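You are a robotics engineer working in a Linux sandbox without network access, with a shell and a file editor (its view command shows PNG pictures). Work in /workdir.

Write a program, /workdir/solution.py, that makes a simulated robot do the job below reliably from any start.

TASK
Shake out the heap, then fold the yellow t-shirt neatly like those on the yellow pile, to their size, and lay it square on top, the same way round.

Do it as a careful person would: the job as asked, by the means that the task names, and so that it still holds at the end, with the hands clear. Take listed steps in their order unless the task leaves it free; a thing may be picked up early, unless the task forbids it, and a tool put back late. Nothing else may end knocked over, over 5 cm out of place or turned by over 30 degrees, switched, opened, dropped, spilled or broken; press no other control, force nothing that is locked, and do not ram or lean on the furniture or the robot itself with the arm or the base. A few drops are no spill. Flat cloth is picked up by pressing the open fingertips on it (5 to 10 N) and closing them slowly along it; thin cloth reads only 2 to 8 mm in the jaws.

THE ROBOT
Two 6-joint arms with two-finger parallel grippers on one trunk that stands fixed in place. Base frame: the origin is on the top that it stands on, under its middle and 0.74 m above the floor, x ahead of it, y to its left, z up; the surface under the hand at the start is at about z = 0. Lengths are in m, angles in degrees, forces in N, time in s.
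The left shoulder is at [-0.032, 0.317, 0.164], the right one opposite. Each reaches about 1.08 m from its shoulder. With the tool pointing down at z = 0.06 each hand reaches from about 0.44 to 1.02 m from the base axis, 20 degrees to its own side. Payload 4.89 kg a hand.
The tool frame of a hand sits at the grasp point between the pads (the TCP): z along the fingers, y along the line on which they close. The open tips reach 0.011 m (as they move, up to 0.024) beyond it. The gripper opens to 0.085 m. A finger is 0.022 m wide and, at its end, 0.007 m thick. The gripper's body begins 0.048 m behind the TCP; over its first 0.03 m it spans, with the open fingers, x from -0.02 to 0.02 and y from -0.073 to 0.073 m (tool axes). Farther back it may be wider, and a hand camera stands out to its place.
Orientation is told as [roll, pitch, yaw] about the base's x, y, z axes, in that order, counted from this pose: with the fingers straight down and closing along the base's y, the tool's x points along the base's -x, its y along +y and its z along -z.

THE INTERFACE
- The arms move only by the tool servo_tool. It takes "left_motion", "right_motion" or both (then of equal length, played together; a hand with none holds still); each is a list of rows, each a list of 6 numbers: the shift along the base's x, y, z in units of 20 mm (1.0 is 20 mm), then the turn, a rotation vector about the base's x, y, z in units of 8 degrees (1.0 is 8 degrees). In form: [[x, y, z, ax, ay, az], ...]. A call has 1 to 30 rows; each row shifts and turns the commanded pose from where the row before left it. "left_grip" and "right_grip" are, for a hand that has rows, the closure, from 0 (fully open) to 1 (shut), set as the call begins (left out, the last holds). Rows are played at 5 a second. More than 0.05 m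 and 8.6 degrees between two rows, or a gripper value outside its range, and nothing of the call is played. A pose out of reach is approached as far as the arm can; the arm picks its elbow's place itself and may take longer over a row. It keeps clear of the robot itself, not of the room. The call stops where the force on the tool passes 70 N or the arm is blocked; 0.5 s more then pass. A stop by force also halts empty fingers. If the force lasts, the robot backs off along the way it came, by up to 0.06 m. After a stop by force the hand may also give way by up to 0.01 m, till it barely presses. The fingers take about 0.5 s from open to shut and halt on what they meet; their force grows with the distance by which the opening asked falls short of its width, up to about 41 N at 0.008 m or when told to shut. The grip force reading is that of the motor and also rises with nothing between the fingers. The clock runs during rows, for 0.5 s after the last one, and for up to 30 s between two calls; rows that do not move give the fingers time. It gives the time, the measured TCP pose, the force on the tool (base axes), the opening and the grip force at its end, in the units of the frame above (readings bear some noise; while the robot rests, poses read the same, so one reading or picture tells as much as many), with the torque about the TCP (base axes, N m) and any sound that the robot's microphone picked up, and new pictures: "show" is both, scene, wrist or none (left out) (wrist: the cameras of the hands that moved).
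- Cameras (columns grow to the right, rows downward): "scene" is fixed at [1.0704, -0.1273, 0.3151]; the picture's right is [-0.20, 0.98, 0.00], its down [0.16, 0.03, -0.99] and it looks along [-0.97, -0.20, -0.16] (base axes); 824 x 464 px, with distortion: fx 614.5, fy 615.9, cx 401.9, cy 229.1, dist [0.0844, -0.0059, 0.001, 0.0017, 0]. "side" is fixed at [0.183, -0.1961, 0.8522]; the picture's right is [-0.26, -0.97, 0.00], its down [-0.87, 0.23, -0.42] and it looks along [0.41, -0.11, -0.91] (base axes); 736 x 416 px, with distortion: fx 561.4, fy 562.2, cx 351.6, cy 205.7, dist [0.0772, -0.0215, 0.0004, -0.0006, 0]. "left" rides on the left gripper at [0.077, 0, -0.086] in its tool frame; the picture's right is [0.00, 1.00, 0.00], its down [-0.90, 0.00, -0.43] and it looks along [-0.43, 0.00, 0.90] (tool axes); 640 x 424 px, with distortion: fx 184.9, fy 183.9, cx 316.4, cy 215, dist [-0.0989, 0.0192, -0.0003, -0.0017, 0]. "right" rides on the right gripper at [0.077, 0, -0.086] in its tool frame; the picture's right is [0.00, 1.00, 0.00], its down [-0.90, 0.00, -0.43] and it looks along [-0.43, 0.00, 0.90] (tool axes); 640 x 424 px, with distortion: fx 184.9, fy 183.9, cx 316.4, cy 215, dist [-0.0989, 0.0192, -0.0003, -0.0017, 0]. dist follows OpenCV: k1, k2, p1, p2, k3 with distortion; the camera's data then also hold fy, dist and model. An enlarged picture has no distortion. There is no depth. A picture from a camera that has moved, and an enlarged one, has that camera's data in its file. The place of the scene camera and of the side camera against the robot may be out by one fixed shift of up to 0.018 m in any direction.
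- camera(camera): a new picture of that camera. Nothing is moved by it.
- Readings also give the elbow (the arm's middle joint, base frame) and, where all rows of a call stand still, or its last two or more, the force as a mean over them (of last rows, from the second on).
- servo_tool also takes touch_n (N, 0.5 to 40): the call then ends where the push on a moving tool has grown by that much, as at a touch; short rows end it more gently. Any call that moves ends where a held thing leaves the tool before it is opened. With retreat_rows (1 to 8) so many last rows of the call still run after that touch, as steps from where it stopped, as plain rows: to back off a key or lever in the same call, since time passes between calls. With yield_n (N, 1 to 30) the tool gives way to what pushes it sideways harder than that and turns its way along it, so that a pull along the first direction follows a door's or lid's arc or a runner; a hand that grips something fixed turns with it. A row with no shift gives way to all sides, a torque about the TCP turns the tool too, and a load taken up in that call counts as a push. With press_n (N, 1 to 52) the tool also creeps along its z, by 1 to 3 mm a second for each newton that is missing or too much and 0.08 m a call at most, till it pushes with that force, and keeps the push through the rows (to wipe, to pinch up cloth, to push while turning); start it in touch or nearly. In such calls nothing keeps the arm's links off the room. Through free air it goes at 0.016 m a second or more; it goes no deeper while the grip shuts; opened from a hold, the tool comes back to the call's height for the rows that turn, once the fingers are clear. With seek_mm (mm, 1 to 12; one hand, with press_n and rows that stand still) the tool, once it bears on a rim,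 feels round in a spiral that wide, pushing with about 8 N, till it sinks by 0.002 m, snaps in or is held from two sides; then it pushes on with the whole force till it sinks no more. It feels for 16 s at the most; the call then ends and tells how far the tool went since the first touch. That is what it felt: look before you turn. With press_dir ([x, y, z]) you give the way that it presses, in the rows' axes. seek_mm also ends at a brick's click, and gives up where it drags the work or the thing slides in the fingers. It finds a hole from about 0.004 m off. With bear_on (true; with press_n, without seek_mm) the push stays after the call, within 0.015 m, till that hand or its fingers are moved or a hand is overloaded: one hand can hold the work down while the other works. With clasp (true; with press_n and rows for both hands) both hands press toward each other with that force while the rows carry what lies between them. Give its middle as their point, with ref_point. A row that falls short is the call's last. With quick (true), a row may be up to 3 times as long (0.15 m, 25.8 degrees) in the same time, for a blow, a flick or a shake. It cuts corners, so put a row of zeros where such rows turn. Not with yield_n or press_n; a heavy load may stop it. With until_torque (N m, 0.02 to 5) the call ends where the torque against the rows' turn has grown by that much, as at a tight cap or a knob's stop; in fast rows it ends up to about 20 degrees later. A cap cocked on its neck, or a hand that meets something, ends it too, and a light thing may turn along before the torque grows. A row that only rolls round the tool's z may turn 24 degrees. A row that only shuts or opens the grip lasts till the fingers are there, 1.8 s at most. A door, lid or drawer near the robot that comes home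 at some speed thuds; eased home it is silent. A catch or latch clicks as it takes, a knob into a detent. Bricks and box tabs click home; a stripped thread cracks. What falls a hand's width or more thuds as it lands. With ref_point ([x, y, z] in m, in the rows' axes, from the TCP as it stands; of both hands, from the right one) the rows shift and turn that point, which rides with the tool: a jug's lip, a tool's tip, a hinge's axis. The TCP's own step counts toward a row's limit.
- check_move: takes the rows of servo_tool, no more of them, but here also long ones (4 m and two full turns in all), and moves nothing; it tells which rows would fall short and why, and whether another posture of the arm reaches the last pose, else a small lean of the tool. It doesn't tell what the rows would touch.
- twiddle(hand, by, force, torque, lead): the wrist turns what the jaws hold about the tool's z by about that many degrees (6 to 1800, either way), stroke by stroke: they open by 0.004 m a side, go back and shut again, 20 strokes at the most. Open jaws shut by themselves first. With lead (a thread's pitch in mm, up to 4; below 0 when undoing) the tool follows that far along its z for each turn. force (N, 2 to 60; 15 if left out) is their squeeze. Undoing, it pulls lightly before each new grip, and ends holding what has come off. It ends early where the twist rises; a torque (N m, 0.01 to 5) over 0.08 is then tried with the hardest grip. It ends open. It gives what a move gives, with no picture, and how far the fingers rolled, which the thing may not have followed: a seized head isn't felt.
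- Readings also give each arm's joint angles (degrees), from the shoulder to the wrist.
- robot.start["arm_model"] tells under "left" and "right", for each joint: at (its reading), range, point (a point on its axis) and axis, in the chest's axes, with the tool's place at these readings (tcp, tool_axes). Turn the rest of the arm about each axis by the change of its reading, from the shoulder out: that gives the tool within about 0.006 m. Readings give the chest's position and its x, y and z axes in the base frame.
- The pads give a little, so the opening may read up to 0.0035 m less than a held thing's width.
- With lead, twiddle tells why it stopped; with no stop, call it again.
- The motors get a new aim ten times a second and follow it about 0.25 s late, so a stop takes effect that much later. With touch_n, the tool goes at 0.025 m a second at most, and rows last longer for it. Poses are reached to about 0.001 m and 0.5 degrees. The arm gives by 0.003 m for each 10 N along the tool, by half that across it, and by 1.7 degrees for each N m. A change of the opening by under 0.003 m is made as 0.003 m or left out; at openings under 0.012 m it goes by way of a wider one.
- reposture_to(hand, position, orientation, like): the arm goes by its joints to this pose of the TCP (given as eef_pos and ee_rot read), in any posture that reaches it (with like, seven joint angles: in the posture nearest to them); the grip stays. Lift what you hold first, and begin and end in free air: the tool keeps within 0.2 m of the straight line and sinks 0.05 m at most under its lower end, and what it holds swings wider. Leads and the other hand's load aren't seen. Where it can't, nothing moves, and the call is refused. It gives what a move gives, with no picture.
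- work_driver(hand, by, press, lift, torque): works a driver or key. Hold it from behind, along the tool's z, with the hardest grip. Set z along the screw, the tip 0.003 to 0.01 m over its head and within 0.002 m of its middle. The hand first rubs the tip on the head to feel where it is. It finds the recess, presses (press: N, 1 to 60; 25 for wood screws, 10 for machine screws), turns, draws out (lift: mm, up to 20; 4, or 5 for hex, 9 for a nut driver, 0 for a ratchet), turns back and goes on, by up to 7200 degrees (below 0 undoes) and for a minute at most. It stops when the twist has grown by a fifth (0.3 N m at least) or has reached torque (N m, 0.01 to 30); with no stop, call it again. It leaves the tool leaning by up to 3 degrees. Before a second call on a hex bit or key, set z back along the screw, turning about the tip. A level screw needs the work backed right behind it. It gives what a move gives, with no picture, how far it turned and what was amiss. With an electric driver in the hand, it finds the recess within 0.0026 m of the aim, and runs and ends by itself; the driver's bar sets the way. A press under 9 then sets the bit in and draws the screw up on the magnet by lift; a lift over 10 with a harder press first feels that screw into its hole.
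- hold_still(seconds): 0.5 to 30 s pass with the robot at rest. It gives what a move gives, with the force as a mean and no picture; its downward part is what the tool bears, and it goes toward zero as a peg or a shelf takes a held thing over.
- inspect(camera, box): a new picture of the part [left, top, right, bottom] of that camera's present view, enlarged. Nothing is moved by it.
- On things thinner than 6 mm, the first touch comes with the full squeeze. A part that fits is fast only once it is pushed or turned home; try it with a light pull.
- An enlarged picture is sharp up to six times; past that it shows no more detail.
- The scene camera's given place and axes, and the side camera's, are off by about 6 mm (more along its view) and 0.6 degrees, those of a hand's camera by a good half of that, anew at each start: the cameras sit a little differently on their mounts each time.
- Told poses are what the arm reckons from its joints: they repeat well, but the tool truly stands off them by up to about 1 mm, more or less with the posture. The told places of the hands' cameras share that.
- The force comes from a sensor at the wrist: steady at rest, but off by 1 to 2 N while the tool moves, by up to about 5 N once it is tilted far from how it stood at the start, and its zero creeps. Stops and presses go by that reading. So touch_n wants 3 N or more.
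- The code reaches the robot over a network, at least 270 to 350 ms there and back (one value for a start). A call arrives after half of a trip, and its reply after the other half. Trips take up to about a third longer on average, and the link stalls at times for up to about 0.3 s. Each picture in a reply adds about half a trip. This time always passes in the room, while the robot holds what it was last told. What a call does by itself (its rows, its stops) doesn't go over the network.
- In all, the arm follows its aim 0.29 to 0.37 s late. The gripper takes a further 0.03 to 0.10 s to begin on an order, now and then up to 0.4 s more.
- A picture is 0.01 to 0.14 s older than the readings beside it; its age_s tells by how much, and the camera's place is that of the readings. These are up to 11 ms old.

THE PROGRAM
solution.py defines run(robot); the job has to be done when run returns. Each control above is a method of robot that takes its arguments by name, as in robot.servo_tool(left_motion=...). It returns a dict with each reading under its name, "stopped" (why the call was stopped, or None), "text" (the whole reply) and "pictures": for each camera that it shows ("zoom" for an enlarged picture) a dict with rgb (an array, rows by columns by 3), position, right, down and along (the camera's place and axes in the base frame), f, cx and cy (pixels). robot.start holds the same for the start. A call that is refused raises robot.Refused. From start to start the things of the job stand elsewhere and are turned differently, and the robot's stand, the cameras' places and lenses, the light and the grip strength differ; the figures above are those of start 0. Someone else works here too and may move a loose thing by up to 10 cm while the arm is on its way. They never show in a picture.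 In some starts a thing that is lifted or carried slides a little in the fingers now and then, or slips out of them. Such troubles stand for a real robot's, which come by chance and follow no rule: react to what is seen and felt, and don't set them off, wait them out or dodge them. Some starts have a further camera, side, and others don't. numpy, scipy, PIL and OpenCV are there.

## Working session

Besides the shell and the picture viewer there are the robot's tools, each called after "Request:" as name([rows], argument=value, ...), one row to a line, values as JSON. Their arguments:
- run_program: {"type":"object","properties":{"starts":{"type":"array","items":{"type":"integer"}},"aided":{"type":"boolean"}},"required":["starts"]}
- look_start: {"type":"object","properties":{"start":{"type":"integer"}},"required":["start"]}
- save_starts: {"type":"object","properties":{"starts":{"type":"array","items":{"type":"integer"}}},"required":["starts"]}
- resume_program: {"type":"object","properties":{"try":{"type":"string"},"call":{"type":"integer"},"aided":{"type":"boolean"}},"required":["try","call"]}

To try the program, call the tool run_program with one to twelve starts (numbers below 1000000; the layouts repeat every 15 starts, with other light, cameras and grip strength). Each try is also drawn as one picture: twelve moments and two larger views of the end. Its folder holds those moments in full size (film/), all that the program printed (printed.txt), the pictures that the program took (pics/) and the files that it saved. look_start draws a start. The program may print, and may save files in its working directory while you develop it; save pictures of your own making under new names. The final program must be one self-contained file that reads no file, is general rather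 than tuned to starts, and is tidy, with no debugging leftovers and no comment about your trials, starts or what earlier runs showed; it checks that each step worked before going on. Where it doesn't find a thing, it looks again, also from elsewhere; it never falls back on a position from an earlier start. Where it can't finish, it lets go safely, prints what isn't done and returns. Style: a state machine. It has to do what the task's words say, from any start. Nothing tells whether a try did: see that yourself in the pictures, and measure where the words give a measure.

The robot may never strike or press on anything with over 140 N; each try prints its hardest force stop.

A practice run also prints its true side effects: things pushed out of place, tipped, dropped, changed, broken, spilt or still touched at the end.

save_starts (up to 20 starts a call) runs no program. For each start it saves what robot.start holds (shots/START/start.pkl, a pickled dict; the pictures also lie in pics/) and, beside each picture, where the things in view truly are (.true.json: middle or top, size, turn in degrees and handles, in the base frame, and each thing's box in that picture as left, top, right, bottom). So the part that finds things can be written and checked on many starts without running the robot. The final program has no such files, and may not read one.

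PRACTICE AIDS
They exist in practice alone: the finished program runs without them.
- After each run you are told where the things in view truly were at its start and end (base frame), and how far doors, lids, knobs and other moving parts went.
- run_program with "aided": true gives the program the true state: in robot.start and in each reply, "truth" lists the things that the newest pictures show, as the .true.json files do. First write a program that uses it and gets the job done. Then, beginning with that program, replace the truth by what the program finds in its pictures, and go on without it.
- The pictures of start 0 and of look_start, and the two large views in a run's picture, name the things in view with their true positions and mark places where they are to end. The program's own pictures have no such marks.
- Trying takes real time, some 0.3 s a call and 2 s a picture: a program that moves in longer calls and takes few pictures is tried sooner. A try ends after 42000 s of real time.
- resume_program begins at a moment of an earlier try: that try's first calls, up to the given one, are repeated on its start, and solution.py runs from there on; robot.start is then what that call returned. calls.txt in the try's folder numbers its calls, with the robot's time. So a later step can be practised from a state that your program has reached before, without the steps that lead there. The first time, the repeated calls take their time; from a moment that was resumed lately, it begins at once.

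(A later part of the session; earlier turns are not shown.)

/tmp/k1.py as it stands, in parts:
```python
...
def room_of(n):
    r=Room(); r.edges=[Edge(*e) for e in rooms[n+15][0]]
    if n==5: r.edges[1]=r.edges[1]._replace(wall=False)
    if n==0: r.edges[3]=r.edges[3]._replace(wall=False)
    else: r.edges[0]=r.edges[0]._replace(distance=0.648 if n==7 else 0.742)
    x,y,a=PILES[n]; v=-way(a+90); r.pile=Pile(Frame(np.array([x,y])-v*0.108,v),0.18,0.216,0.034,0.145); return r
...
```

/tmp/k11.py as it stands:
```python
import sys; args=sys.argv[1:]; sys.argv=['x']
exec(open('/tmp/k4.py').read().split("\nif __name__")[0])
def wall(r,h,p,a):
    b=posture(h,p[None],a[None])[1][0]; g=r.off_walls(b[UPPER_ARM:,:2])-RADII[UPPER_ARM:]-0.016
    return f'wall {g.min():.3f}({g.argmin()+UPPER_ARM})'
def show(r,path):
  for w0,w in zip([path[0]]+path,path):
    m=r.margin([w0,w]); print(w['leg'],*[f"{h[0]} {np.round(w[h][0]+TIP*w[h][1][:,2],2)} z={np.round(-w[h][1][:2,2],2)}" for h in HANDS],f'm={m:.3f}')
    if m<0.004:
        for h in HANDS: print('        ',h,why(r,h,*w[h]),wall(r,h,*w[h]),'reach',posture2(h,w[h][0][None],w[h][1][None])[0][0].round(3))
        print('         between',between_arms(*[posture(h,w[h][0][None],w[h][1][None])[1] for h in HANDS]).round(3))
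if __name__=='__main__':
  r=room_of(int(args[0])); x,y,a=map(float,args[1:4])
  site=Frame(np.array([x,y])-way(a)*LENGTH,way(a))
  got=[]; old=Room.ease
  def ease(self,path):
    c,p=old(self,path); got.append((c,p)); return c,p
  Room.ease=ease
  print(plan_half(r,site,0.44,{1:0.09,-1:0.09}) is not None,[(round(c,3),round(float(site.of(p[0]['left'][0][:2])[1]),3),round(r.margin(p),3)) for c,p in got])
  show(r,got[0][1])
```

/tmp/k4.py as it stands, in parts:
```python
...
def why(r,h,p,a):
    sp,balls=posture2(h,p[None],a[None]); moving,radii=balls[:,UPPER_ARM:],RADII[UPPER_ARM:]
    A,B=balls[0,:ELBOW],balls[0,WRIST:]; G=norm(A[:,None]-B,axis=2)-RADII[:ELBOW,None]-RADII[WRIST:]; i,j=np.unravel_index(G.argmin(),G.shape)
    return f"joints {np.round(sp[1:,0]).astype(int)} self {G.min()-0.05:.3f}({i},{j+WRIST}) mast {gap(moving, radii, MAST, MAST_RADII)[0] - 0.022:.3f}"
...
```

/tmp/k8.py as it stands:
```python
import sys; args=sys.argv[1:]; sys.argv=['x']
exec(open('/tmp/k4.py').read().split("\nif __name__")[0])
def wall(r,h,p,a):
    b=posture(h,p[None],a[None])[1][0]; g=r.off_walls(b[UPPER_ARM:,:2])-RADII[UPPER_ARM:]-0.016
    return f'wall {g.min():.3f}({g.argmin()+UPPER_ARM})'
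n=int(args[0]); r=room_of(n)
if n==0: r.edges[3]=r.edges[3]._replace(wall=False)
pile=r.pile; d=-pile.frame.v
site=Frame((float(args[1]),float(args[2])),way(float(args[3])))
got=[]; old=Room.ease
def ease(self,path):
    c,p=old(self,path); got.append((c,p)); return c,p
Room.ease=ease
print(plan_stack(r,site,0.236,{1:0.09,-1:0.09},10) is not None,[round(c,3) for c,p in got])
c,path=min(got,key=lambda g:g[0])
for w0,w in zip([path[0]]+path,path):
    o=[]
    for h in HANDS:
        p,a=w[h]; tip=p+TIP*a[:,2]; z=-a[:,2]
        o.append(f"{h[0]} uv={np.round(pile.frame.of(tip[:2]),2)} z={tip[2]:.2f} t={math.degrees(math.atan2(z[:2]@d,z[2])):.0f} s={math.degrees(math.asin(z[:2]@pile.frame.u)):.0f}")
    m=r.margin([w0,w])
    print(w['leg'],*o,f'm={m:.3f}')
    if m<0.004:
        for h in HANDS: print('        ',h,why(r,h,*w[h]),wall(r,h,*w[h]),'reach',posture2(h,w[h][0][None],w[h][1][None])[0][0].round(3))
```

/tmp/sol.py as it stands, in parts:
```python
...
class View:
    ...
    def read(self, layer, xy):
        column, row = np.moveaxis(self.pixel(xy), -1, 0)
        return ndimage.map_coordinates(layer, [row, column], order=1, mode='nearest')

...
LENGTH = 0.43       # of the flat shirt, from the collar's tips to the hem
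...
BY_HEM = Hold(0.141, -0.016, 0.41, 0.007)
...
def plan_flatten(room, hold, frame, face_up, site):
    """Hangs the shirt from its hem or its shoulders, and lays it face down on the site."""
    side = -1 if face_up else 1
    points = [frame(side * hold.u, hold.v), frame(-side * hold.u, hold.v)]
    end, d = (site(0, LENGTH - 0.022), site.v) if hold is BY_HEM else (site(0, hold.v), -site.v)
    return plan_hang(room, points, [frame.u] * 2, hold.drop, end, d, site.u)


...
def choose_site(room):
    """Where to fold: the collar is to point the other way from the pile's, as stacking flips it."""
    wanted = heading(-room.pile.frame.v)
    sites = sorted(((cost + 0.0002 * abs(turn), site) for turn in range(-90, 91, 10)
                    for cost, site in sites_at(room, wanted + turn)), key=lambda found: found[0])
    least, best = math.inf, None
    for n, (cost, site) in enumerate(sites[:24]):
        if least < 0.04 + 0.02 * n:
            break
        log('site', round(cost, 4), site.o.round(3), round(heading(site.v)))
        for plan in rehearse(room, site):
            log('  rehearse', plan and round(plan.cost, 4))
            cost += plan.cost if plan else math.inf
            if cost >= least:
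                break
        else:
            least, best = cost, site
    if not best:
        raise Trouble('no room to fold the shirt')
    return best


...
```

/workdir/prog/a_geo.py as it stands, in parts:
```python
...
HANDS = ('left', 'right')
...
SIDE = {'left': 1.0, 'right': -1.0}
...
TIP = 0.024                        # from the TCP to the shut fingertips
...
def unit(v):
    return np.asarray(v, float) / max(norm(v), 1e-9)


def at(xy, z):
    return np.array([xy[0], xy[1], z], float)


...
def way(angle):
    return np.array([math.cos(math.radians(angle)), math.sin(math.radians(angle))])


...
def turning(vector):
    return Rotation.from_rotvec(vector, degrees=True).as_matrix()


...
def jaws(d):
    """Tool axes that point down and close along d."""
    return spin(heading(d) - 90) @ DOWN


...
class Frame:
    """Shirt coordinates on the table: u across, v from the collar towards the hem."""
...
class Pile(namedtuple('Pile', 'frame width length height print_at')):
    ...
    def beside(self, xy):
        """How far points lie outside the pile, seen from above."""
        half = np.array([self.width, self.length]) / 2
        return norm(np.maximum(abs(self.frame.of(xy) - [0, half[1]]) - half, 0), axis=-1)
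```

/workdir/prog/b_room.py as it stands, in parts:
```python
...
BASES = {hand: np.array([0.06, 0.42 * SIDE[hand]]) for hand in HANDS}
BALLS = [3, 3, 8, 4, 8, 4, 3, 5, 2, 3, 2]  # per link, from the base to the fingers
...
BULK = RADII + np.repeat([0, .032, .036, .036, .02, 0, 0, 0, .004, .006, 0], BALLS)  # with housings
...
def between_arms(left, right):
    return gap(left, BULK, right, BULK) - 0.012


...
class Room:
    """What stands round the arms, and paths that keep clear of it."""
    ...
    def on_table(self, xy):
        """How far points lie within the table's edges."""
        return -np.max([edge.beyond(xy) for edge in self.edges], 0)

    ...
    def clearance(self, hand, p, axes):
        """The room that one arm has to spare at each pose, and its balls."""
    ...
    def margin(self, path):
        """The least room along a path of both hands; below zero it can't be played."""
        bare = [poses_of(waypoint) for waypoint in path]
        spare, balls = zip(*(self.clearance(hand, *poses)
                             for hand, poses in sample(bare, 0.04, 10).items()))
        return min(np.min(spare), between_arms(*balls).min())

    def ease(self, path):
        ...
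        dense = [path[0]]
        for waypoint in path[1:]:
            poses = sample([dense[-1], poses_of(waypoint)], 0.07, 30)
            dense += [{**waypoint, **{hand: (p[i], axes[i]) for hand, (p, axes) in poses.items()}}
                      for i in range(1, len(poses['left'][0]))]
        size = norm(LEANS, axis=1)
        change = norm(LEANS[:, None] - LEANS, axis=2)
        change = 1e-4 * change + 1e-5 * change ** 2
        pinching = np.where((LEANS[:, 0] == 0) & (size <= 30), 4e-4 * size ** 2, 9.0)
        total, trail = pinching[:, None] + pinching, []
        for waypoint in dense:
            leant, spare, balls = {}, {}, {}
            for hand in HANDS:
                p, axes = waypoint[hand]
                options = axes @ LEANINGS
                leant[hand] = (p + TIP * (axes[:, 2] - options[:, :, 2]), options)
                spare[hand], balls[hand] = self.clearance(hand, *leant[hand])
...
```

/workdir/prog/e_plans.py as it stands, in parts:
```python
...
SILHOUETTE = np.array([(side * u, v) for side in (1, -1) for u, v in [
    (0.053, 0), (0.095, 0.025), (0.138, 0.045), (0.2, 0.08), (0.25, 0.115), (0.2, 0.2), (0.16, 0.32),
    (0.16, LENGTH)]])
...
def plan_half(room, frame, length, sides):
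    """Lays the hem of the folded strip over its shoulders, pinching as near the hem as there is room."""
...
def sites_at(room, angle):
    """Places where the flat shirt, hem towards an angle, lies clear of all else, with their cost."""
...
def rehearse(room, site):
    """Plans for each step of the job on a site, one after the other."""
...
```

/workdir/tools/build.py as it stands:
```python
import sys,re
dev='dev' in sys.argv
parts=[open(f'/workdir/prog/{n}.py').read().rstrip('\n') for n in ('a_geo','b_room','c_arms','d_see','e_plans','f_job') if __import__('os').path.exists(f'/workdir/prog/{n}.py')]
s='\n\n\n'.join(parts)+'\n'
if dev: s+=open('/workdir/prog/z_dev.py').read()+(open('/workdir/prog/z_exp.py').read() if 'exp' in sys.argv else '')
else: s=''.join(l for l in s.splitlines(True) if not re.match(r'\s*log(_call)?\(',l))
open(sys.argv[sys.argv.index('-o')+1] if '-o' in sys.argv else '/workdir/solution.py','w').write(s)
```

```bash
cd /workdir; sed -i 's/b\[UPPER_ARM:,:2\])-RADII\[UPPER_ARM:\]-0.016/b[SHOULDER:,:2])-BULK[SHOULDER:]-0.012/; s/g.argmin()+UPPER_ARM/g.argmin()+SHOULDER/' /tmp/k11.py /tmp/k8.py; python /tmp/k11.py 0 0.58 -0.135 -168 2>&1 | head -5;  python - <<'EOF'
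import sys; sys.argv=['x']
exec(open('/tmp/k11.py').read().split("\nif __name__")[0])
r=room_of(0)
for o,a in (((0.58,-0.155),-168),((0.64,-0.195),-168),((0.6,-0.106),-138),((0.496,-0.036),-108)):
    site=Frame(o,way(a)); print('site',o,a,'hem',site(0,LENGTH).round(3))
    got=[]; old=Room.ease
    def ease(self,path):
        c,p=old(self,path); got.append((c,p)); return c,p
    Room.ease=ease
    plan_half(r,site,0.445,{1:0.09,-1:0.09}); Room.ease=old
    print([(round(c,3),round(r.margin(p),3)) for c,p in got])
    show(r,min(got,key=lambda g:g[0])[1][:3])
EOF
```

```text
True [(np.float64(0.003), 0.427, np.float64(0.011))]
pinch l [ 0.57 -0.07  0.01] z=[-0. -0.] r [ 0.6  -0.2   0.01] z=[-0. -0.] m=0.034
fold l [ 0.59 -0.06  0.04] z=[-0. -0.] r [ 0.61 -0.2   0.04] z=[-0. -0.] m=0.034
fold l [ 0.6  -0.06  0.08] z=[-0. -0.] r [ 0.63 -0.19  0.08] z=[-0. -0.] m=0.034
fold l [ 0.65 -0.05  0.11] z=[0.04 0.01] r [ 0.67 -0.18  0.11] z=[0.04 0.01] m=0.034
site (0.58, -0.155) -168 hem [ 0.159 -0.244]
[(np.float64(0.17), np.float64(-0.158)), (np.float64(0.169), np.float64(-0.159)), (np.float64(0.172), np.float64(-0.158)), (np.float64(0.17), np.float64(-0.158)), (np.float64(0.17), np.float64(-0.163)), (np.float64(0.169), np.float64(-0.163)), (np.float64(0.172), np.float64(-0.163)), (np.float64(0.17), np.float64(-0.163)), (np.float64(0.17), np.float64(-0.165))]
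pinch l [ 0.14 -0.18  0.01] z=[-0. -0.] r [ 0.17 -0.31  0.01] z=[-0. -0.] m=-0.158
         left joints [ 91  55 188  65 156 459] self 0.229(11,30) mast 0.070 wall 0.298(5) reach [0.304]
         right joints [145  -5 144  65  48  11] self -0.070(5,36) mast 0.147 wall -0.158(14) reach [0.695]
         between [-0.048]
fold l [ 0.16 -0.17  0.04] z=[-0.05  0.25] r [ 0.19 -0.31  0.04] z=[0.64 0.37] m=-0.159
         left joints [ 94  44 207  62 154 389] self 0.203(10,30) mast 0.061 wall 0.306(5) reach [0.37]
         right joints [146  23 147  53  82 220] self 0.053(4,42) mast 0.175 wall 0.058(14) reach [0.505]
         between [0.013]
fold l [ 0.18 -0.17  0.08] z=[-0. -0.] r [ 0.21 -0.3   0.08] z=[0.64 0.37] m=0.010
site (0.64, -0.195) -168 hem [ 0.219 -0.284]
[(np.float64(0.17), np.float64(-0.069)), (np.float64(0.168), np.float64(-0.073)), (np.float64(0.171), np.float64(-0.069)), (np.float64(0.169), np.float64(-0.069)), (np.float64(0.17), np.float64(-0.07)), (np.float64(0.168), np.float64(-0.077)), (np.float64(0.171), np.float64(-0.07)), (np.float64(0.169), np.float64(-0.07)), (np.float64(0.169), np.float64(-0.07))]
pinch l [ 0.21 -0.22  0.01] z=[-0. -0.] r [ 0.24 -0.35  0.01] z=[-0. -0.] m=-0.070
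         left joints [ 95  65 184  65 152 509] self 0.241(12,30) mast 0.103 wall 0.309(5) reach [0.254]
         right joints [137  -5 172  65  40  45] self -0.057(2,26) mast 0.070 wall -0.070(14) reach [0.692]
         between [-0.044]
fold l [ 0.22 -0.21  0.04] z=[-0.05  0.25] r [ 0.25 -0.35  0.04] z=[0.43 0.34] m=-0.077
         left joints [ 98  53 203  61 149 441] self 0.225(11,30) mast 0.121 wall 0.317(5) reach [0.319]
         right joints [154  19 160  48  73 204] self 0.073(3,42) mast 0.174 wall 0.013(14) reach [0.527]
         between [0.022]
fold l [ 0.24 -0.21  0.08] z=[-0. -0.] r [ 0.27 -0.34  0.08] z=[0.64 0.37] m=0.013
site (0.6, -0.106) -138 hem [ 0.28  -0.394]
[(np.float64(0.244), np.float64(-0.068)), (np.float64(0.246), np.float64(-0.066)), (np.float64(0.181), np.float64(-0.068)), (np.float64(0.182), np.float64(-0.066)), (np.float64(0.246), np.float64(-0.064)), (np.float64(0.181), np.float64(-0.064)), (np.float64(0.133), np.float64(-0.08)), (np.float64(0.168), np.float64(-0.08)), (np.float64(0.134), np.float64(-0.084))]
pinch l [ 0.24 -0.34  0.01] z=[-0. -0.] r [ 0.33 -0.44  0.01] z=[-0. -0.] m=-0.080
         left joints [ 93  92 171  65 146 637] self 0.241(13,30) mast 0.061 wall 0.258(42) reach [0.126]
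         right joints [125   4 195  65 152 124] self 0.007(7,30) mast 0.192 wall 0.022(14) reach [0.633]
         between [-0.08]
fold l [ 0.25 -0.33  0.04] z=[0.68 0.29] r [ 0.34 -0.43  0.04] z=[ 0.17 -0.19] m=-0.080
         left joints [109  89 159  20 161 621] self 0.240(13,30) mast 0.134 wall 0.336(44) reach [0.141]
         right joints [125  17 171  62 152 188] self 0.059(5,39) mast 0.220 wall 0.027(14) reach [0.543]
         between [0.013]
fold l [ 0.26 -0.32  0.08] z=[0.68 0.29] r [ 0.35 -0.42  0.08] z=[ 0.17 -0.19] m=0.013
site (0.496, -0.036) -108 hem [ 0.363 -0.445]
[(np.float64(0.17), np.float64(-0.049)), (np.float64(0.171), np.float64(-0.053)), (np.float64(0.17), np.float64(-0.049)), (np.float64(0.171), np.float64(-0.053)), (np.float64(0.179), np.float64(-0.095)), (np.float64(0.171), np.float64(-0.049)), (np.float64(0.173), np.float64(-0.053)), (np.float64(0.178), np.float64(-0.094)), (np.float64(0.123), np.float64(-0.024))]
pinch l [ 0.3  -0.43  0.01] z=[-0. -0.] r [ 0.43 -0.47  0.01] z=[ 0.25 -0.08] m=-0.024
         left joints [ 94 123 156  65 117 734] self 0.240(13,30) mast 0.051 wall 0.244(42) reach [0.029]
         right joints [133  30 179  63 156 293] self 0.147(9,30) mast 0.208 wall 0.062(14) reach [0.461]
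         between [-0.024]
fold l [ 0.3  -0.41  0.04] z=[0.32 0.16] r [ 0.43 -0.45  0.04] z=[ 0.48 -0.15] m=-0.024
         left joints [102 114 157  44 125 707] self 0.240(13,30) mast 0.094 wall 0.290(42) reach [0.053]
         right joints [136  43 156  62 160 359] self 0.199(10,30) mast 0.202 wall 0.079(14) reach [0.375]
         between [0.012]
fold l [ 0.31 -0.39  0.08] z=[0.08 0.25] r [ 0.44 -0.43  0.08] z=[ 0.25 -0.08] m=0.010
```

View /workdir/start0/pics/000_side.png

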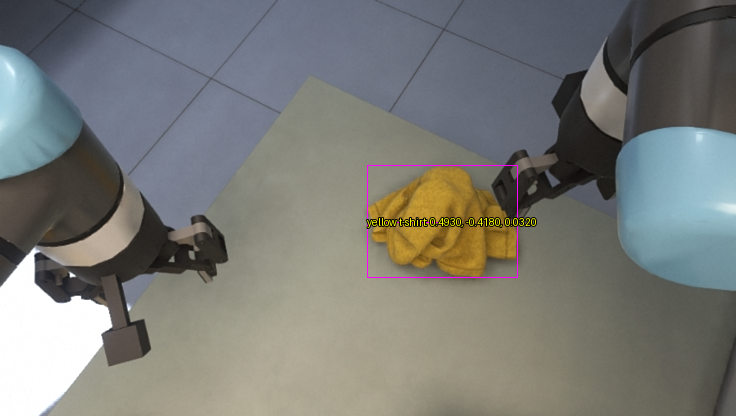

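```bash
cd /workdir; cat > /tmp/r2.py <<'EOF'
import sys; args=sys.argv[1:]; sys.argv=['x']
exec(open('/tmp/k11.py').read().split("\nif __name__")[0])
r=room_of(0)
if args: r.edges[2]=r.edges[2]._replace(distance=float(args[0]))
PL=turning(np.array([[0,b,0] for b in (-30,-15,0,15,30)],float))
def pinch_margin(points,d,z=0.006,scoop=0):
    best=(-1,)
    for hands in (HANDS,HANDS[::-1]):
        if unit(points[0]-points[1])[1]*SIDE[hands[0]]<-0.6: continue
        sp={};bl={}
        for h,xy in zip(hands,points):
            A=np.concatenate([jaws(s*d)@PL for s in (1,-1)]); P=at(xy,z)-TIP*A[:,:,2]
            sp[h],bl[h]=r.clearance(h,P,A)
        i,j=np.mgrid[0:10,0:10].reshape(2,-1)
        m=np.minimum(np.minimum(sp['left'][i],sp['right'][j]),between_arms(bl['left'][i],bl['right'][j]))
        c=np.minimum(m,0.008)-1e-5*(abs(i%5-2)+abs(j%5-2)); k=c.argmax()
        best=max(best,(round(float(m[k]),3),int(15*(i[k]%5-2)),int(15*(j[k]%5-2))))
    return best
for ang in range(-238,-47,10):
    middles=np.mgrid[0.1:0.8:0.02,-0.6:0.6:0.02].reshape(2,-1).T
    origins=middles-way(ang)*LENGTH/2
    xy=origins[:,None]+Frame((0,0),way(ang))(*SILHOUETTE.T)
    posts=np.min([norm(xy-post,axis=-1) for post in [(0,0),*BASES.values()]],0)
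    spare=np.min([3*(r.on_table(xy)-np.where(SILHOUETTE[:,1]<LENGTH,0.025,0.065)),(r.pile.beside(xy)-0.025)/2,posts-0.1],(0,2))
    out=[]
    for o in origins[spare>=0]:
        f=Frame(o,way(ang)); u=np.array([0.068,-0.068])
        a=pinch_margin(f(u,0.425),f.v); b=pinch_margin(f(u,0.055),f.v)
        out.append((min(a[0],b[0]),a,b,o.round(2).tolist()))
    out.sort(reverse=True); print(ang,len(out),sum(o[0]>0 for o in out),out[:3])
EOF
python /tmp/r2.py
```

```text
-238 53 18 [(0.028, (0.028, 0, 0), (0.029, 0, 0), [0.47, -0.42]), (0.025, (0.025, 0, 0), (0.034, 0, 0), [0.49, -0.4]), (0.023, (0.03, 0, 0), (0.023, 0, 0), [0.45, -0.42])]
-228 49 29 [(0.029, (0.029, 0, 0), (0.035, 0, 0), [0.52, -0.38]), (0.025, (0.025, -15, 15), (0.035, 0, 0), [0.5, -0.4]), (0.025, (0.025, -15, 15), (0.026, 0, 0), [0.5, -0.42])]
-218 28 23 [(0.024, (0.024, -15, 15), (0.035, 0, 0), [0.55, -0.37]), (0.014, (0.014, -15, 15), (0.035, 0, 0), [0.53, -0.37]), (0.014, (0.014, -15, 15), (0.023, 0, 0), [0.57, -0.39])]
-208 13 13 [(0.012, (0.012, -30, 30), (0.035, 0, 0), [0.57, -0.38]), (0.012, (0.012, -30, 30), (0.028, 0, 0), [0.59, -0.38]), (0.012, (0.012, -30, 30), (0.026, 30, 0), [0.63, -0.42])]
-198 8 2 [(0.012, (0.013, -30, 30), (0.012, 0, 0), [0.64, -0.37]), (0.001, (0.001, -30, 30), (0.035, 0, 0), [0.6, -0.35]), (-0.003, (-0.003, -30, 30), (0.024, 0, 0), [0.62, -0.37])]
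-188 17 0 [(-0.022, (-0.022, -30, 30), (0.034, 0, 0), [0.61, -0.29]), (-0.023, (-0.023, -30, 30), (0.035, 0, 0), [0.65, -0.33]), (-0.025, (-0.025, -30, 30), (0.035, 0, 0), [0.63, -0.31])]
-178 35 0 [(-0.019, (-0.019, -30, 30), (0.033, 0, 0), [0.55, -0.17]), (-0.021, (-0.021, -30, 30), (0.033, 0, 0), [0.57, -0.19]), (-0.035, (-0.035, -30, 30), (0.034, 0, 0), [0.65, -0.27])]
-168 65 0 [(-0.016, (-0.016, -30, 30), (0.033, 0, 0), [0.57, -0.12]), (-0.021, (-0.021, -15, -30), (0.033, 0, 0), [0.65, -0.22]), (-0.023, (-0.023, -30, 30), (0.033, 0, 0), [0.65, -0.2])]
-158 73 0 [(-0.004, (-0.004, -30, -30), (0.03, 0, 0), [0.62, -0.14]), (-0.015, (-0.015, -30, -30), (0.028, 0, 0), [0.62, -0.16]), (-0.019, (-0.019, -30, -30), (0.028, 0, 0), [0.6, -0.16])]
-148 58 0 [(-0.019, (-0.019, -30, -30), (0.017, 0, 0), [0.5, -0.17]), (-0.019, (-0.019, -30, -30), (0.015, 0, 0), [0.48, -0.19]), (-0.022, (-0.022, -30, -30), (0.025, 0, 0), [0.56, -0.09])]
-138 35 0 [(-0.023, (-0.023, 30, -30), (0.011, -15, 0), [0.34, -0.2]), (-0.025, (-0.025, -30, -30), (0.027, -15, 0), [0.36, -0.2]), (-0.027, (-0.027, -30, -30), (0.035, -15, 0), [0.36, -0.18])]
-128 23 0 [(-0.014, (-0.014, 15, 30), (0.049, -15, 0), [0.59, -0.11]), (-0.016, (-0.016, -15, 30), (0.053, -15, 0), [0.59, -0.09]), (-0.026, (-0.026, -15, 30), (0.057, -15, 0), [0.57, -0.07])]
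-118 9 0 [(0.0, (0.0, 15, 30), (0.043, -15, 0), [0.54, -0.05]), (-0.007, (-0.007, 15, 30), (0.039, -15, 0), [0.54, -0.07]), (-0.015, (-0.015, 15, 30), (0.044, -15, 0), [0.52, -0.05])]
-108 11 2 [(0.004, (0.004, 15, 30), (0.009, 0, 30), [0.49, -0.02]), (0.002, (0.002, 15, 30), (0.009, -15, 15), [0.47, -0.04]), (-0.005, (-0.005, 15, 30), (0.013, 0, 30), [0.49, -0.04])]
-98 10 2 [(0.002, (0.002, 15, 30), (0.016, -15, 0), [0.41, -0.01]), (0.002, (0.002, 15, 30), (0.015, -15, 0), [0.43, -0.01]), (-0.007, (-0.007, 15, -30), (0.019, -15, 0), [0.39, -0.03])]
-88 19 0 [(-0.004, (-0.004, 0, -30), (0.032, -15, 0), [0.37, -0.03]), (-0.005, (-0.005, 0, -30), (0.03, -15, 0), [0.37, -0.01]), (-0.008, (-0.008, 15, -30), (0.029, -15, 0), [0.35, 0.01])]
-78 18 0 [(-0.004, (-0.004, 0, -30), (0.039, -15, 0), [0.3, -0.01]), (-0.005, (-0.005, 0, -30), (0.049, -15, 0), [0.32, -0.01]), (-0.008, (-0.008, 0, -30), (0.011, 0, 0), [0.28, -0.03])]
-68 15 0 [(-0.001, (-0.001, -15, 15), (0.019, -15, 15), [0.2, -0.04]), (-0.005, (-0.005, 0, 0), (0.019, 0, 0), [0.26, -0.02]), (-0.014, (-0.014, 0, 0), (0.021, 0, 0), [0.24, -0.04])]
-58 14 4 [(0.014, (0.016, 0, 0), (0.014, 0, 0), [0.21, -0.04]), (0.011, (0.011, -15, 0), (0.025, -15, 15), [0.19, -0.06]), (0.006, (0.006, -15, 0), (0.023, 0, 0), [0.23, -0.04])]
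-48 5 2 [(0.022, (0.022, 0, 0), (0.025, -15, 15), [0.2, -0.06]), (0.011, (0.011, 0, 0), (0.025, -15, 15), [0.22, -0.06]), (-0.004, (-0.004, -30, 0), (0.025, -15, 15), [0.24, -0.08])]
```

```bash
cd /workdir; cat > /tmp/r3.py <<'EOF'
import sys; args=sys.argv[1:]; sys.argv=['x']
exec(open('/tmp/k11.py').read().split("\nif __name__")[0])
r=room_of(0); r.edges[2]=r.edges[2]._replace(distance=float(args[0]))
for ang in (-208,-218,-228,-238,-248):
    for c,site in sites_at(r,ang):
        t=time.time(); print(ang,round(c,4),site.o.round(3),[p and round(float(p.cost),4) for p in rehearse(r,site)],f'{time.time()-t:.1f}s',flush=True)
EOF
python /tmp/r3.py 0.404 > /tmp/o1.txt & python /tmp/r3.py 0.428 > /tmp/o2.txt; wait; cat /tmp/o1.txt /tmp/o2.txt
```

```text
Traceback (most recent call last):
  File "/tmp/r3.py", line 3, in <module>
    r=room_of(0); r.edges[2]=r.edges[2]._replace(distance=float(args[0]))
                                                                ~~~~^^^
IndexError: list index out of range
Traceback (most recent call last):
  File "/tmp/r3.py", line 3, in <module>
    r=room_of(0); r.edges[2]=r.edges[2]._replace(distance=float(args[0]))
                                                                ~~~~^^^
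IndexError: list index out of range
```

```bash
cd /workdir; sed -i 's/^import sys; args=sys.argv\[1:\]/import sys; ARGS=sys.argv[1:]/; s/float(args\[0\])/float(ARGS[0])/' /tmp/r3.py; python /tmp/r3.py 0.404 > /tmp/o1.txt & python /tmp/r3.py 0.428 > /tmp/o2.txt; wait; cat /tmp/o1.txt /tmp/o2.txt
```

```text
-208 0.0313 [ 0.59  -0.381] [0.0858, 0.0027, 0.0314, None, None, 0.0416] 4.6s
-218 0.0288 [ 0.569 -0.402] [0.0804, 0.0027, 0.0317, None, None, 0.0699] 4.3s
-218 0.0383 [ 0.499 -0.412] [0.0855, 0.0041, 0.0412, None, None, 0.0445] 3.8s
-218 0.0384 [ 0.579 -0.472] [0.0866, 0.0034, 0.0316, None, None, None] 4.4s
-228 0.026 [ 0.544 -0.4  ] [0.0085, 0.0033, 0.0258, None, None, None] 4.1s
-228 0.0294 [ 0.594 -0.45 ] [0.026, 0.0028, 0.0319, None, None, None] 4.3s
-228 0.0326 [ 0.494 -0.45 ] [0.0845, 0.0041, 0.0525, None, None, None] 3.6s
-238 0.0256 [ 0.484 -0.402] [0.0086, 0.004, 0.0332, None, 0.0183, None] 4.9s
-238 0.0282 [ 0.534 -0.452] [0.0088, 0.0032, 0.0498, None, None, None] 5.3s
-238 0.033 [ 0.464 -0.472] [None, 0.0049, None, None, None, None] 6.1s
-248 0.0291 [ 0.461 -0.459] [0.0088, 0.0047, 0.0332, None, None, None] 5.5s
-248 0.0318 [ 0.511 -0.509] [0.0089, 0.0039, 0.0431, None, None, None] 5.5s
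-248 0.0373 [ 0.451 -0.549] [0.03, 0.0048, None, None, None, None] 5.4s
-208 0.0313 [ 0.59  -0.381] [0.085, 0.0027, 0.0307, None, None, 0.0388] 5.2s
-208 0.0588 [ 0.43  -0.541] [None, 0.0318, None, None, None, None] 4.7s
-218 0.0288 [ 0.569 -0.402] [0.0261, 0.0027, 0.0309, None, None, 0.0677] 5.0s
-218 0.0383 [ 0.499 -0.412] [0.0838, 0.0034, 0.0404, None, None, 0.0402] 4.3s
-218 0.0384 [ 0.579 -0.472] [0.0862, 0.0034, 0.0309, None, None, None] 4.8s
-228 0.026 [ 0.544 -0.4  ] [0.0078, 0.0032, 0.0255, None, 0.0504, None] 5.0s
-228 0.0294 [ 0.594 -0.45 ] [0.0083, 0.0028, 0.0312, None, None, None] 5.3s
-228 0.0326 [ 0.494 -0.45 ] [0.0273, 0.004, 0.0517, None, None, None] 4.9s
-238 0.0256 [ 0.484 -0.402] [0.008, 0.0037, None, None, 0.0228, None] 5.7s
-238 0.0282 [ 0.534 -0.452] [0.0078, 0.0032, 0.0498, None, None, None] 6.0s
-238 0.033 [ 0.464 -0.472] [0.0272, 0.0042, None, None, None, None] 6.0s
-248 0.0291 [ 0.461 -0.459] [0.0083, 0.0043, 0.0332, None, None, None] 6.4s
-248 0.0318 [ 0.511 -0.509] [0.008, 0.0039, 0.0431, None, None, None] 6.2s
-248 0.0373 [ 0.451 -0.549] [0.0276, 0.0046, None, None, None, None] 5.9s
```

```bash
cd /workdir; cat > /tmp/r4.py <<'EOF'
import sys; ARGS=sys.argv[1:]; sys.argv=['x']
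exec(open('/tmp/k11.py').read().split("\nif __name__")[0])
r=room_of(0); r.edges[2]=r.edges[2]._replace(distance=float(ARGS[0]))
NAMES=np.repeat('base shoulder upper elbow fore w1 w2 body cam jaws tips'.split(),BALLS)
LL=np.arange(-40,41,5); PL=turning(np.array([[0,b,0] for b in LL],float)); N=len(LL)
def pinch_margin(points,d,lim,z=0.006):
    sp={};bl={};PP={}
    for h,xy in zip(HANDS,points):
        A=np.concatenate([jaws(s*d)@PL for s in (1,-1)]); P=at(xy,z)-TIP*A[:,:,2]; PP[h]=(P,A)
        sp[h],bl[h]=r.clearance(h,P,A); sp[h][np.tile(abs(LL)>lim,2)]=-1
    i,j=np.mgrid[0:2*N,0:2*N].reshape(2,-1); ok=(sp['left'][i]>-0.03)&(sp['right'][j]>-0.03); i,j=i[ok],j[ok]
    if not len(i): return (-1,)
    m=np.minimum(np.minimum(sp['left'][i],sp['right'][j]),between_arms(bl['left'][i],bl['right'][j]))
    k=m.argmax(); a,b=i[k],j[k]
    G=norm(bl['left'][a][:,None]-bl['right'][b],axis=2)-BULK[:,None]-BULK-0.012; p,q=np.unravel_index(G.argmin(),G.shape)
    R=(PP['right'][0][b],PP['right'][1][b]); Lp=(PP['left'][0][a],PP['left'][1][a])
    return (round(float(m[k]),3),int(LL[a%N]),int(LL[b%N]),f'L {sp["left"][a]:.3f} R {why(r,"right",*R)} {wall(r,"right",*R)} btw {G.min():.3f} {NAMES[p]}-{NAMES[q]}')
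for ang in range(-188,-117,10):
    middles=np.mgrid[0.1:0.8:0.015,-0.6:0.6:0.015].reshape(2,-1).T
    origins=middles-way(ang)*LENGTH/2
    xy=origins[:,None]+Frame((0,0),way(ang))(*SILHOUETTE.T)
    posts=np.min([norm(xy-post,axis=-1) for post in [(0,0),*BASES.values()]],0)
    spare=np.min([3*(r.on_table(xy)-np.where(SILHOUETTE[:,1]<LENGTH,0.015,0.065)),(r.pile.beside(xy)-0.025)/2,posts-0.1],(0,2))
    out=[]
    for o in origins[spare>=0]:
        if o[0]<0.5: continue
        f=Frame(o,way(ang)); u=np.array([0.068,-0.068]); pts=f(u,0.425); pts=pts[np.argsort(-pts[:,1])]
        out.append((pinch_margin(pts,f.v,int(ARGS[1])),o.round(3).tolist()))
    out.sort(reverse=True); print(ang,len(out),sum(o[0][0]>0 for o in out)); [print('    ',o) for o in out[:2]]
EOF
python /tmp/r4.py 0.416 30 > /tmp/o1.txt & python /tmp/r4.py 0.416 40 > /tmp/o2.txt; wait; cat /tmp/o1.txt /tmp/o2.txt; grep -h "^hold\|^== FOLD_SIDES" runs/024*/log.txt runs/021*/log.txt | awk '{print $1,$2,$3}' | awk '/^hold/{last=$2" "$3} /^==/{if(last)print last; last=""}' | sort | uniq -c;  grep -h "^hold" runs/024*/log.txt runs/021*/log.txt | awk '{print $2,$3}' | sort | uniq -c
```

```text
-188 47 0
     ((-0.0, -30, 30, 'L 0.008 R joints [123  10 175  44 124 163] self 0.045(3,39) mast 0.167 wall -0.000(14) btw 0.013 body-w2'), [0.613, -0.27])
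     ((-0.003, -30, 30, 'L 0.055 R joints [140   7 186  39 106 148] self 0.026(7,30) mast 0.178 wall -0.003(14) btw 0.016 body-w2'), [0.673, -0.33])
-178 67 0
     ((-0.019, -30, 30, 'L 0.003 R joints [109  10 173  46 128 160] self 0.034(3,39) mast 0.109 wall -0.019(17) btw 0.013 body-w2'), [0.555, -0.172])
     ((-0.02, -30, 30, 'L 0.003 R joints [113   8 175  44 124 150] self 0.031(3,39) mast 0.128 wall -0.020(17) btw 0.013 body-w2'), [0.57, -0.187])
-168 101 1
     ((0.001, -30, -30, 'L 0.055 R joints [110   3 163  52   9 103] self 0.001(5,37) mast 0.185 wall 0.059(14) btw 0.011 jaws-shoulder'), [0.67, -0.21])
     ((-0.013, -30, -30, 'L 0.055 R joints [104   2 160  54   4  94] self -0.013(5,37) mast 0.174 wall 0.069(26) btw 0.007 body-shoulder'), [0.655, -0.225])
-158 97 0
     ((-0.001, -30, -30, 'L 0.045 R joints [116   5 163  53   6 112] self 0.008(5,37) mast 0.185 wall 0.041(14) btw -0.001 jaws-shoulder'), [0.629, -0.129])
     ((-0.007, -30, -30, 'L 0.039 R joints [110   3 160  56   1 101] self -0.007(5,37) mast 0.176 wall 0.057(14) btw -0.004 body-shoulder'), [0.614, -0.144])
-148 68 0
     ((-0.017, -30, -30, 'L 0.037 R joints [ 89   3 159  59  -4  98] self -0.012(4,37) mast 0.188 wall 0.042(25) btw -0.017 body-shoulder'), [0.507, -0.171])
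     ((-0.02, -30, -25, 'L 0.013 R joints [112   2 160  61  -6  89] self -0.013(5,37) mast 0.133 wall 0.056(14) btw -0.020 body-shoulder'), [0.552, -0.096])
-138 46 0
     ((-0.016, -20, -30, 'L -0.001 R joints [124  24 166  59  -5 249] self 0.123(8,30) mast 0.225 wall 0.048(14) btw -0.016 w2-upper'), [0.62, -0.096])
     ((-0.02, -20, 30, 'L -0.000 R joints [122  25 166  60 156 254] self 0.101(5,39) mast 0.229 wall 0.047(14) btw -0.020 w2-upper'), [0.62, -0.111])
-128 37 0
     ((-0.003, 15, 30, 'L 0.014 R joints [127  34 163  62 160 316] self 0.166(5,39) mast 0.218 wall 0.062(14) btw -0.003 cam-shoulder'), [0.607, -0.086])
     ((-0.003, 15, 30, 'L 0.000 R joints [126  35 163  63 162 320] self 0.170(5,39) mast 0.221 wall 0.060(14) btw -0.003 w2-upper'), [0.607, -0.101])
-118 21 4
     ((0.003, 15, 30, 'L 0.024 R joints [133  36 163  64 164 327] self 0.175(9,30) mast 0.208 wall 0.074(14) btw 0.003 body-w2'), [0.546, -0.035])
     ((0.003, 15, 30, 'L 0.010 R joints [131  37 163  65 165 329] self 0.177(9,30) mast 0.211 wall 0.072(14) btw 0.003 body-w2'), [0.546, -0.05])
-188 47 18
     ((0.023, -40, 35, 'L 0.032 R joints [137   9 182  36 111 165] self 0.041(7,30) mast 0.181 wall 0.026(14) btw 0.023 body-body'), [0.673, -0.33])
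     ((0.023, -40, 35, 'L 0.032 R joints [133  10 179  37 116 167] self 0.046(7,30) mast 0.185 wall 0.024(14) btw 0.023 body-body'), [0.658, -0.315])
-178 67 9
     ((0.007, -40, 35, 'L 0.032 R joints [135   5 189  33 102 140] self 0.013(7,30) mast 0.182 wall 0.007(14) btw 0.023 body-body'), [0.66, -0.262])
     ((0.005, -35, 35, 'L 0.005 R joints [126   7 181  36 112 149] self 0.027(7,30) mast 0.180 wall 0.006(14) btw 0.009 body-w2'), [0.63, -0.232])
-168 101 12
     ((0.007, -40, -40, 'L 0.032 R joints [105   6 159  50   3 124] self 0.007(5,37) mast 0.266 wall 0.058(14) btw 0.032 jaws-shoulder'), [0.67, -0.21])
     ((0.005, -40, 40, 'L 0.008 R joints [127   5 192  28 101 145] self 0.013(7,30) mast 0.177 wall 0.038(14) btw 0.005 body-w2'), [0.64, -0.18])
-158 97 4
     ((0.01, -40, -35, 'L 0.011 R joints [114   6 161  52   3 123] self 0.011(5,37) mast 0.226 wall 0.045(14) btw 0.016 jaws-shoulder'), [0.629, -0.129])
     ((0.006, -40, -30, 'L 0.011 R joints [113   5 163  54   4 115] self 0.010(5,37) mast 0.198 wall 0.048(14) btw 0.006 jaws-shoulder'), [0.629, -0.144])
-148 68 0
     ((-0.009, -40, -30, 'L 0.019 R joints [ 88   4 160  58  -3 107] self -0.001(4,37) mast 0.208 wall 0.034(25) btw -0.009 body-shoulder'), [0.507, -0.186])
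     ((-0.012, -35, -35, 'L -0.004 R joints [115   7 160  57  -4 129] self 0.013(5,37) mast 0.232 wall 0.043(14) btw -0.011 body-shoulder'), [0.567, -0.081])
-138 46 0
     ((-0.014, -25, 40, 'L -0.004 R joints [123  30 157  58 157 282] self 0.119(5,39) mast 0.227 wall 0.053(14) btw -0.014 w2-upper'), [0.62, -0.096])
     ((-0.017, -25, 40, 'L -0.003 R joints [121  31 157  59 158 287] self 0.123(5,39) mast 0.231 wall 0.051(14) btw -0.017 w2-upper'), [0.62, -0.111])
-128 37 0
     ((-0.003, 15, 30, 'L 0.014 R joints [127  34 163  62 160 316] self 0.166(5,39) mast 0.218 wall 0.062(14) btw -0.003 cam-shoulder'), [0.607, -0.086])
     ((-0.003, 15, 30, 'L 0.000 R joints [126  35 163  63 162 320] self 0.170(5,39) mast 0.221 wall 0.060(14) btw -0.003 w2-upper'), [0.607, -0.101])
-118 21 4
     ((0.005, 20, 40, 'L 0.006 R joints [133  43 152  64 164 363] self 0.195(8,39) mast 0.208 wall 0.088(14) btw 0.005 w2-upper'), [0.546, -0.035])
     ((0.004, 15, 35, 'L 0.005 R joints [132  42 157  65 165 363] self 0.196(10,30) mast 0.209 wall 0.083(14) btw 0.004 w2-upper'), [0.561, -0.05])
     19 hem False
      1 shoulders False
     21 hem False
      1 hem True
      3 shoulders False
     12 shoulders True
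```

```bash
cd /workdir; sed -i 's/(LEANS\[:, 0\] == 0) & (size <= 30), 4e-4 \* size \*\* 2, 9.0)/LEANS[:, 0] == 0, 4e-4 * size ** 2, 9.0)/' prog/b_room.py; grep -n "pinching =" prog/b_room.py; python tools/build.py dev -o /tmp/sol.py; cat > /tmp/r5.py <<'EOF'
import sys; ARGS=sys.argv[1:]; sys.argv=['x']
exec(open('/tmp/k11.py').read().split("\nif __name__")[0])
r=room_of(0); r.edges[2]=r.edges[2]._replace(distance=float(ARGS[0]))
for ang in map(int,ARGS[1:]):
    middles=np.mgrid[0.1:0.8:0.025,-0.6:0.6:0.025].reshape(2,-1).T
    origins=middles-way(ang)*LENGTH/2
    xy=origins[:,None]+Frame((0,0),way(ang))(*SILHOUETTE.T)
    posts=np.min([norm(xy-post,axis=-1) for post in [(0,0),*BASES.values()]],0)
    spare=np.min([3*(r.on_table(xy)-np.where(SILHOUETTE[:,1]<LENGTH,0.02,0.065)),(r.pile.beside(xy)-0.025)/2,posts-0.1],(0,2))
    for o in origins[spare>=0]:
        if o[0]<0.55: continue
        site=Frame(o,way(ang)); h=plan_flatten(r, BY_HEM, Frame(site(0, LENGTH - 0.05), site.v), False, site)
        if not h: print(ang,o.round(3),'no hang',flush=True); continue
        out=[]
        for p in rehearse(r,site):
            out.append(p and round(float(p.cost),3))
            if not out[0]: break
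        print(ang,o.round(3),out,flush=True)
EOF
python /tmp/r5.py 0.416 -168 -188 > /tmp/o1.txt & python /tmp/r5.py 0.416 -178 -198 -208 > /tmp/o2.txt; wait; cat /tmp/o1.txt /tmp/o2.txt
```

```text
178:        pinching = np.where(LEANS[:, 0] == 0, 4e-4 * size ** 2, 9.0)
-168 [ 0.56  -0.305] no hang
-168 [ 0.56 -0.28] no hang
-168 [ 0.56  -0.255] [None]
-168 [ 0.56 -0.23] [None]
-168 [ 0.56  -0.205] [None]
-168 [ 0.56 -0.18] [None]
-168 [ 0.56  -0.155] [None]
-168 [ 0.56 -0.13] [None]
-168 [ 0.585 -0.28 ] [None]
-168 [ 0.585 -0.255] [None]
-168 [ 0.585 -0.23 ] [None]
-168 [ 0.585 -0.205] [None]
-168 [ 0.585 -0.18 ] [None]
-168 [ 0.585 -0.155] [None]
-168 [ 0.585 -0.13 ] [None]
-168 [ 0.61  -0.255] [None]
-168 [ 0.61 -0.23] [None]
-168 [ 0.61  -0.205] [None]
-168 [ 0.61 -0.18] [None]
-168 [ 0.61  -0.155] [None]
-168 [ 0.635 -0.23 ] [None]
-168 [ 0.635 -0.205] [None]
-168 [ 0.635 -0.18 ] [None]
-168 [ 0.66  -0.205] [None]
-188 [ 0.563 -0.43 ] no hang
-188 [ 0.588 -0.405] [None]
-188 [ 0.613 -0.38 ] [None]
-188 [ 0.613 -0.355] [None]
-188 [ 0.613 -0.33 ] [None]
-188 [ 0.613 -0.305] [None]
-188 [ 0.613 -0.28 ] [None]
-188 [ 0.638 -0.355] [None]
-188 [ 0.638 -0.33 ] [None]
-188 [ 0.638 -0.305] [None]
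-188 [ 0.663 -0.33 ] [None]
-178 [ 0.565 -0.367] no hang
-178 [ 0.565 -0.342] no hang
-178 [ 0.565 -0.317] no hang
-178 [ 0.59  -0.342] [None]
-178 [ 0.59  -0.317] [None]
-178 [ 0.59  -0.292] [None]
-178 [ 0.59  -0.267] [None]
-178 [ 0.59  -0.242] [None]
-178 [ 0.59  -0.217] [None]
-178 [ 0.615 -0.317] [None]
-178 [ 0.615 -0.292] [None]
-178 [ 0.615 -0.267] [None]
-178 [ 0.615 -0.242] [None]
-178 [ 0.615 -0.217] [None]
-178 [ 0.64  -0.292] [None]
-178 [ 0.64  -0.267] [None]
-178 [ 0.64  -0.242] [None]
-178 [ 0.665 -0.267] [None]
-198 [ 0.579 -0.316] no hang
-198 [ 0.604 -0.341] [0.087, 0.003, 0.098, 0.004, 0.091, 0.03]
-198 [ 0.629 -0.416] [None]
-198 [ 0.629 -0.391] [None]
-198 [ 0.629 -0.366] [0.103, 0.004, 0.03, 0.003, 0.091, 0.039]
-198 [ 0.654 -0.391] [0.103, 0.003, 0.03, 0.003, 0.046, 0.066]
-208 [ 0.565 -0.376] no hang
-208 [ 0.565 -0.351] no hang
-208 [ 0.59  -0.401] no hang
-208 [ 0.59  -0.376] no hang
-208 [ 0.615 -0.426] no hang
-208 [ 0.615 -0.401] [0.086, 0.003, 0.031, 0.014, 0.092, 0.066]
```

```bash
cd /workdir; python - <<'EOF'
def sub(f,a,b,n=1):
    s=open(f).read(); assert s.count(a)>=1,(f,a); open(f,'w').write(s.replace(a,b,n))
A,B,C,D,E,F=(f'prog/{n}.py' for n in 'a_geo b_room c_arms d_see e_plans f_job'.split())
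sub(E,"enumerate(sites[:24])","enumerate(sites)")
sub(E,"if least < 0.04 + 0.02 * n:","if least < 0.04 + 0.02 * min(n, 6) + 0.002 * n:")
EOF
python tools/build.py dev -o /tmp/sol.py; python /tmp/k1.py 0 | grep -v "^   site[^r]*rehearse None$" | cut -c1-220
```

```text
layout 0
   site 0.044 [ 0.544 -0.4  ] 132     rehearse 0.0084     rehearse 0.0032     rehearse 0.0257     rehearse None
   site 0.0448 [ 0.569 -0.402] 142     rehearse 0.0281     rehearse 0.0027     rehearse 0.0317     rehearse None
   site 0.0453 [ 0.59  -0.381] 152     rehearse 0.0855     rehearse 0.0027     rehearse 0.0307     rehearse None
   site 0.0455 [ 0.634 -0.366] 162     rehearse 0.0879     rehearse 0.0035     rehearse 0.0304     rehearse 0.0031     rehearse 0.0468     rehearse 0.0389
   site 0.0474 [ 0.594 -0.45 ] 132     rehearse 0.026     rehearse 0.0028     rehearse 0.0312     rehearse None
   site 0.0476 [ 0.584 -0.316] 162     rehearse 0.0867     rehearse 0.0028     rehearse 0.0312     rehearse 0.0165     rehearse None
   site 0.0481 [ 0.226 -0.06 ] -48     rehearse 0.0144     rehearse 0.0523     rehearse 0.0033     rehearse None
   site 0.0506 [ 0.494 -0.45 ] 132     rehearse 0.0809     rehearse 0.004     rehearse 0.0517     rehearse None
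   site 0.0531 [ 0.196 -0.058] -58     rehearse 0.0285     rehearse None
   site 0.0543 [ 0.499 -0.412] 142     rehearse 0.0855     rehearse 0.0035     rehearse 0.0409     rehearse None
   site 0.0544 [ 0.579 -0.472] 142     rehearse 0.0862     rehearse 0.0034     rehearse 0.0309     rehearse None
  -> [ 0.634 -0.366] 162 51.0s
```

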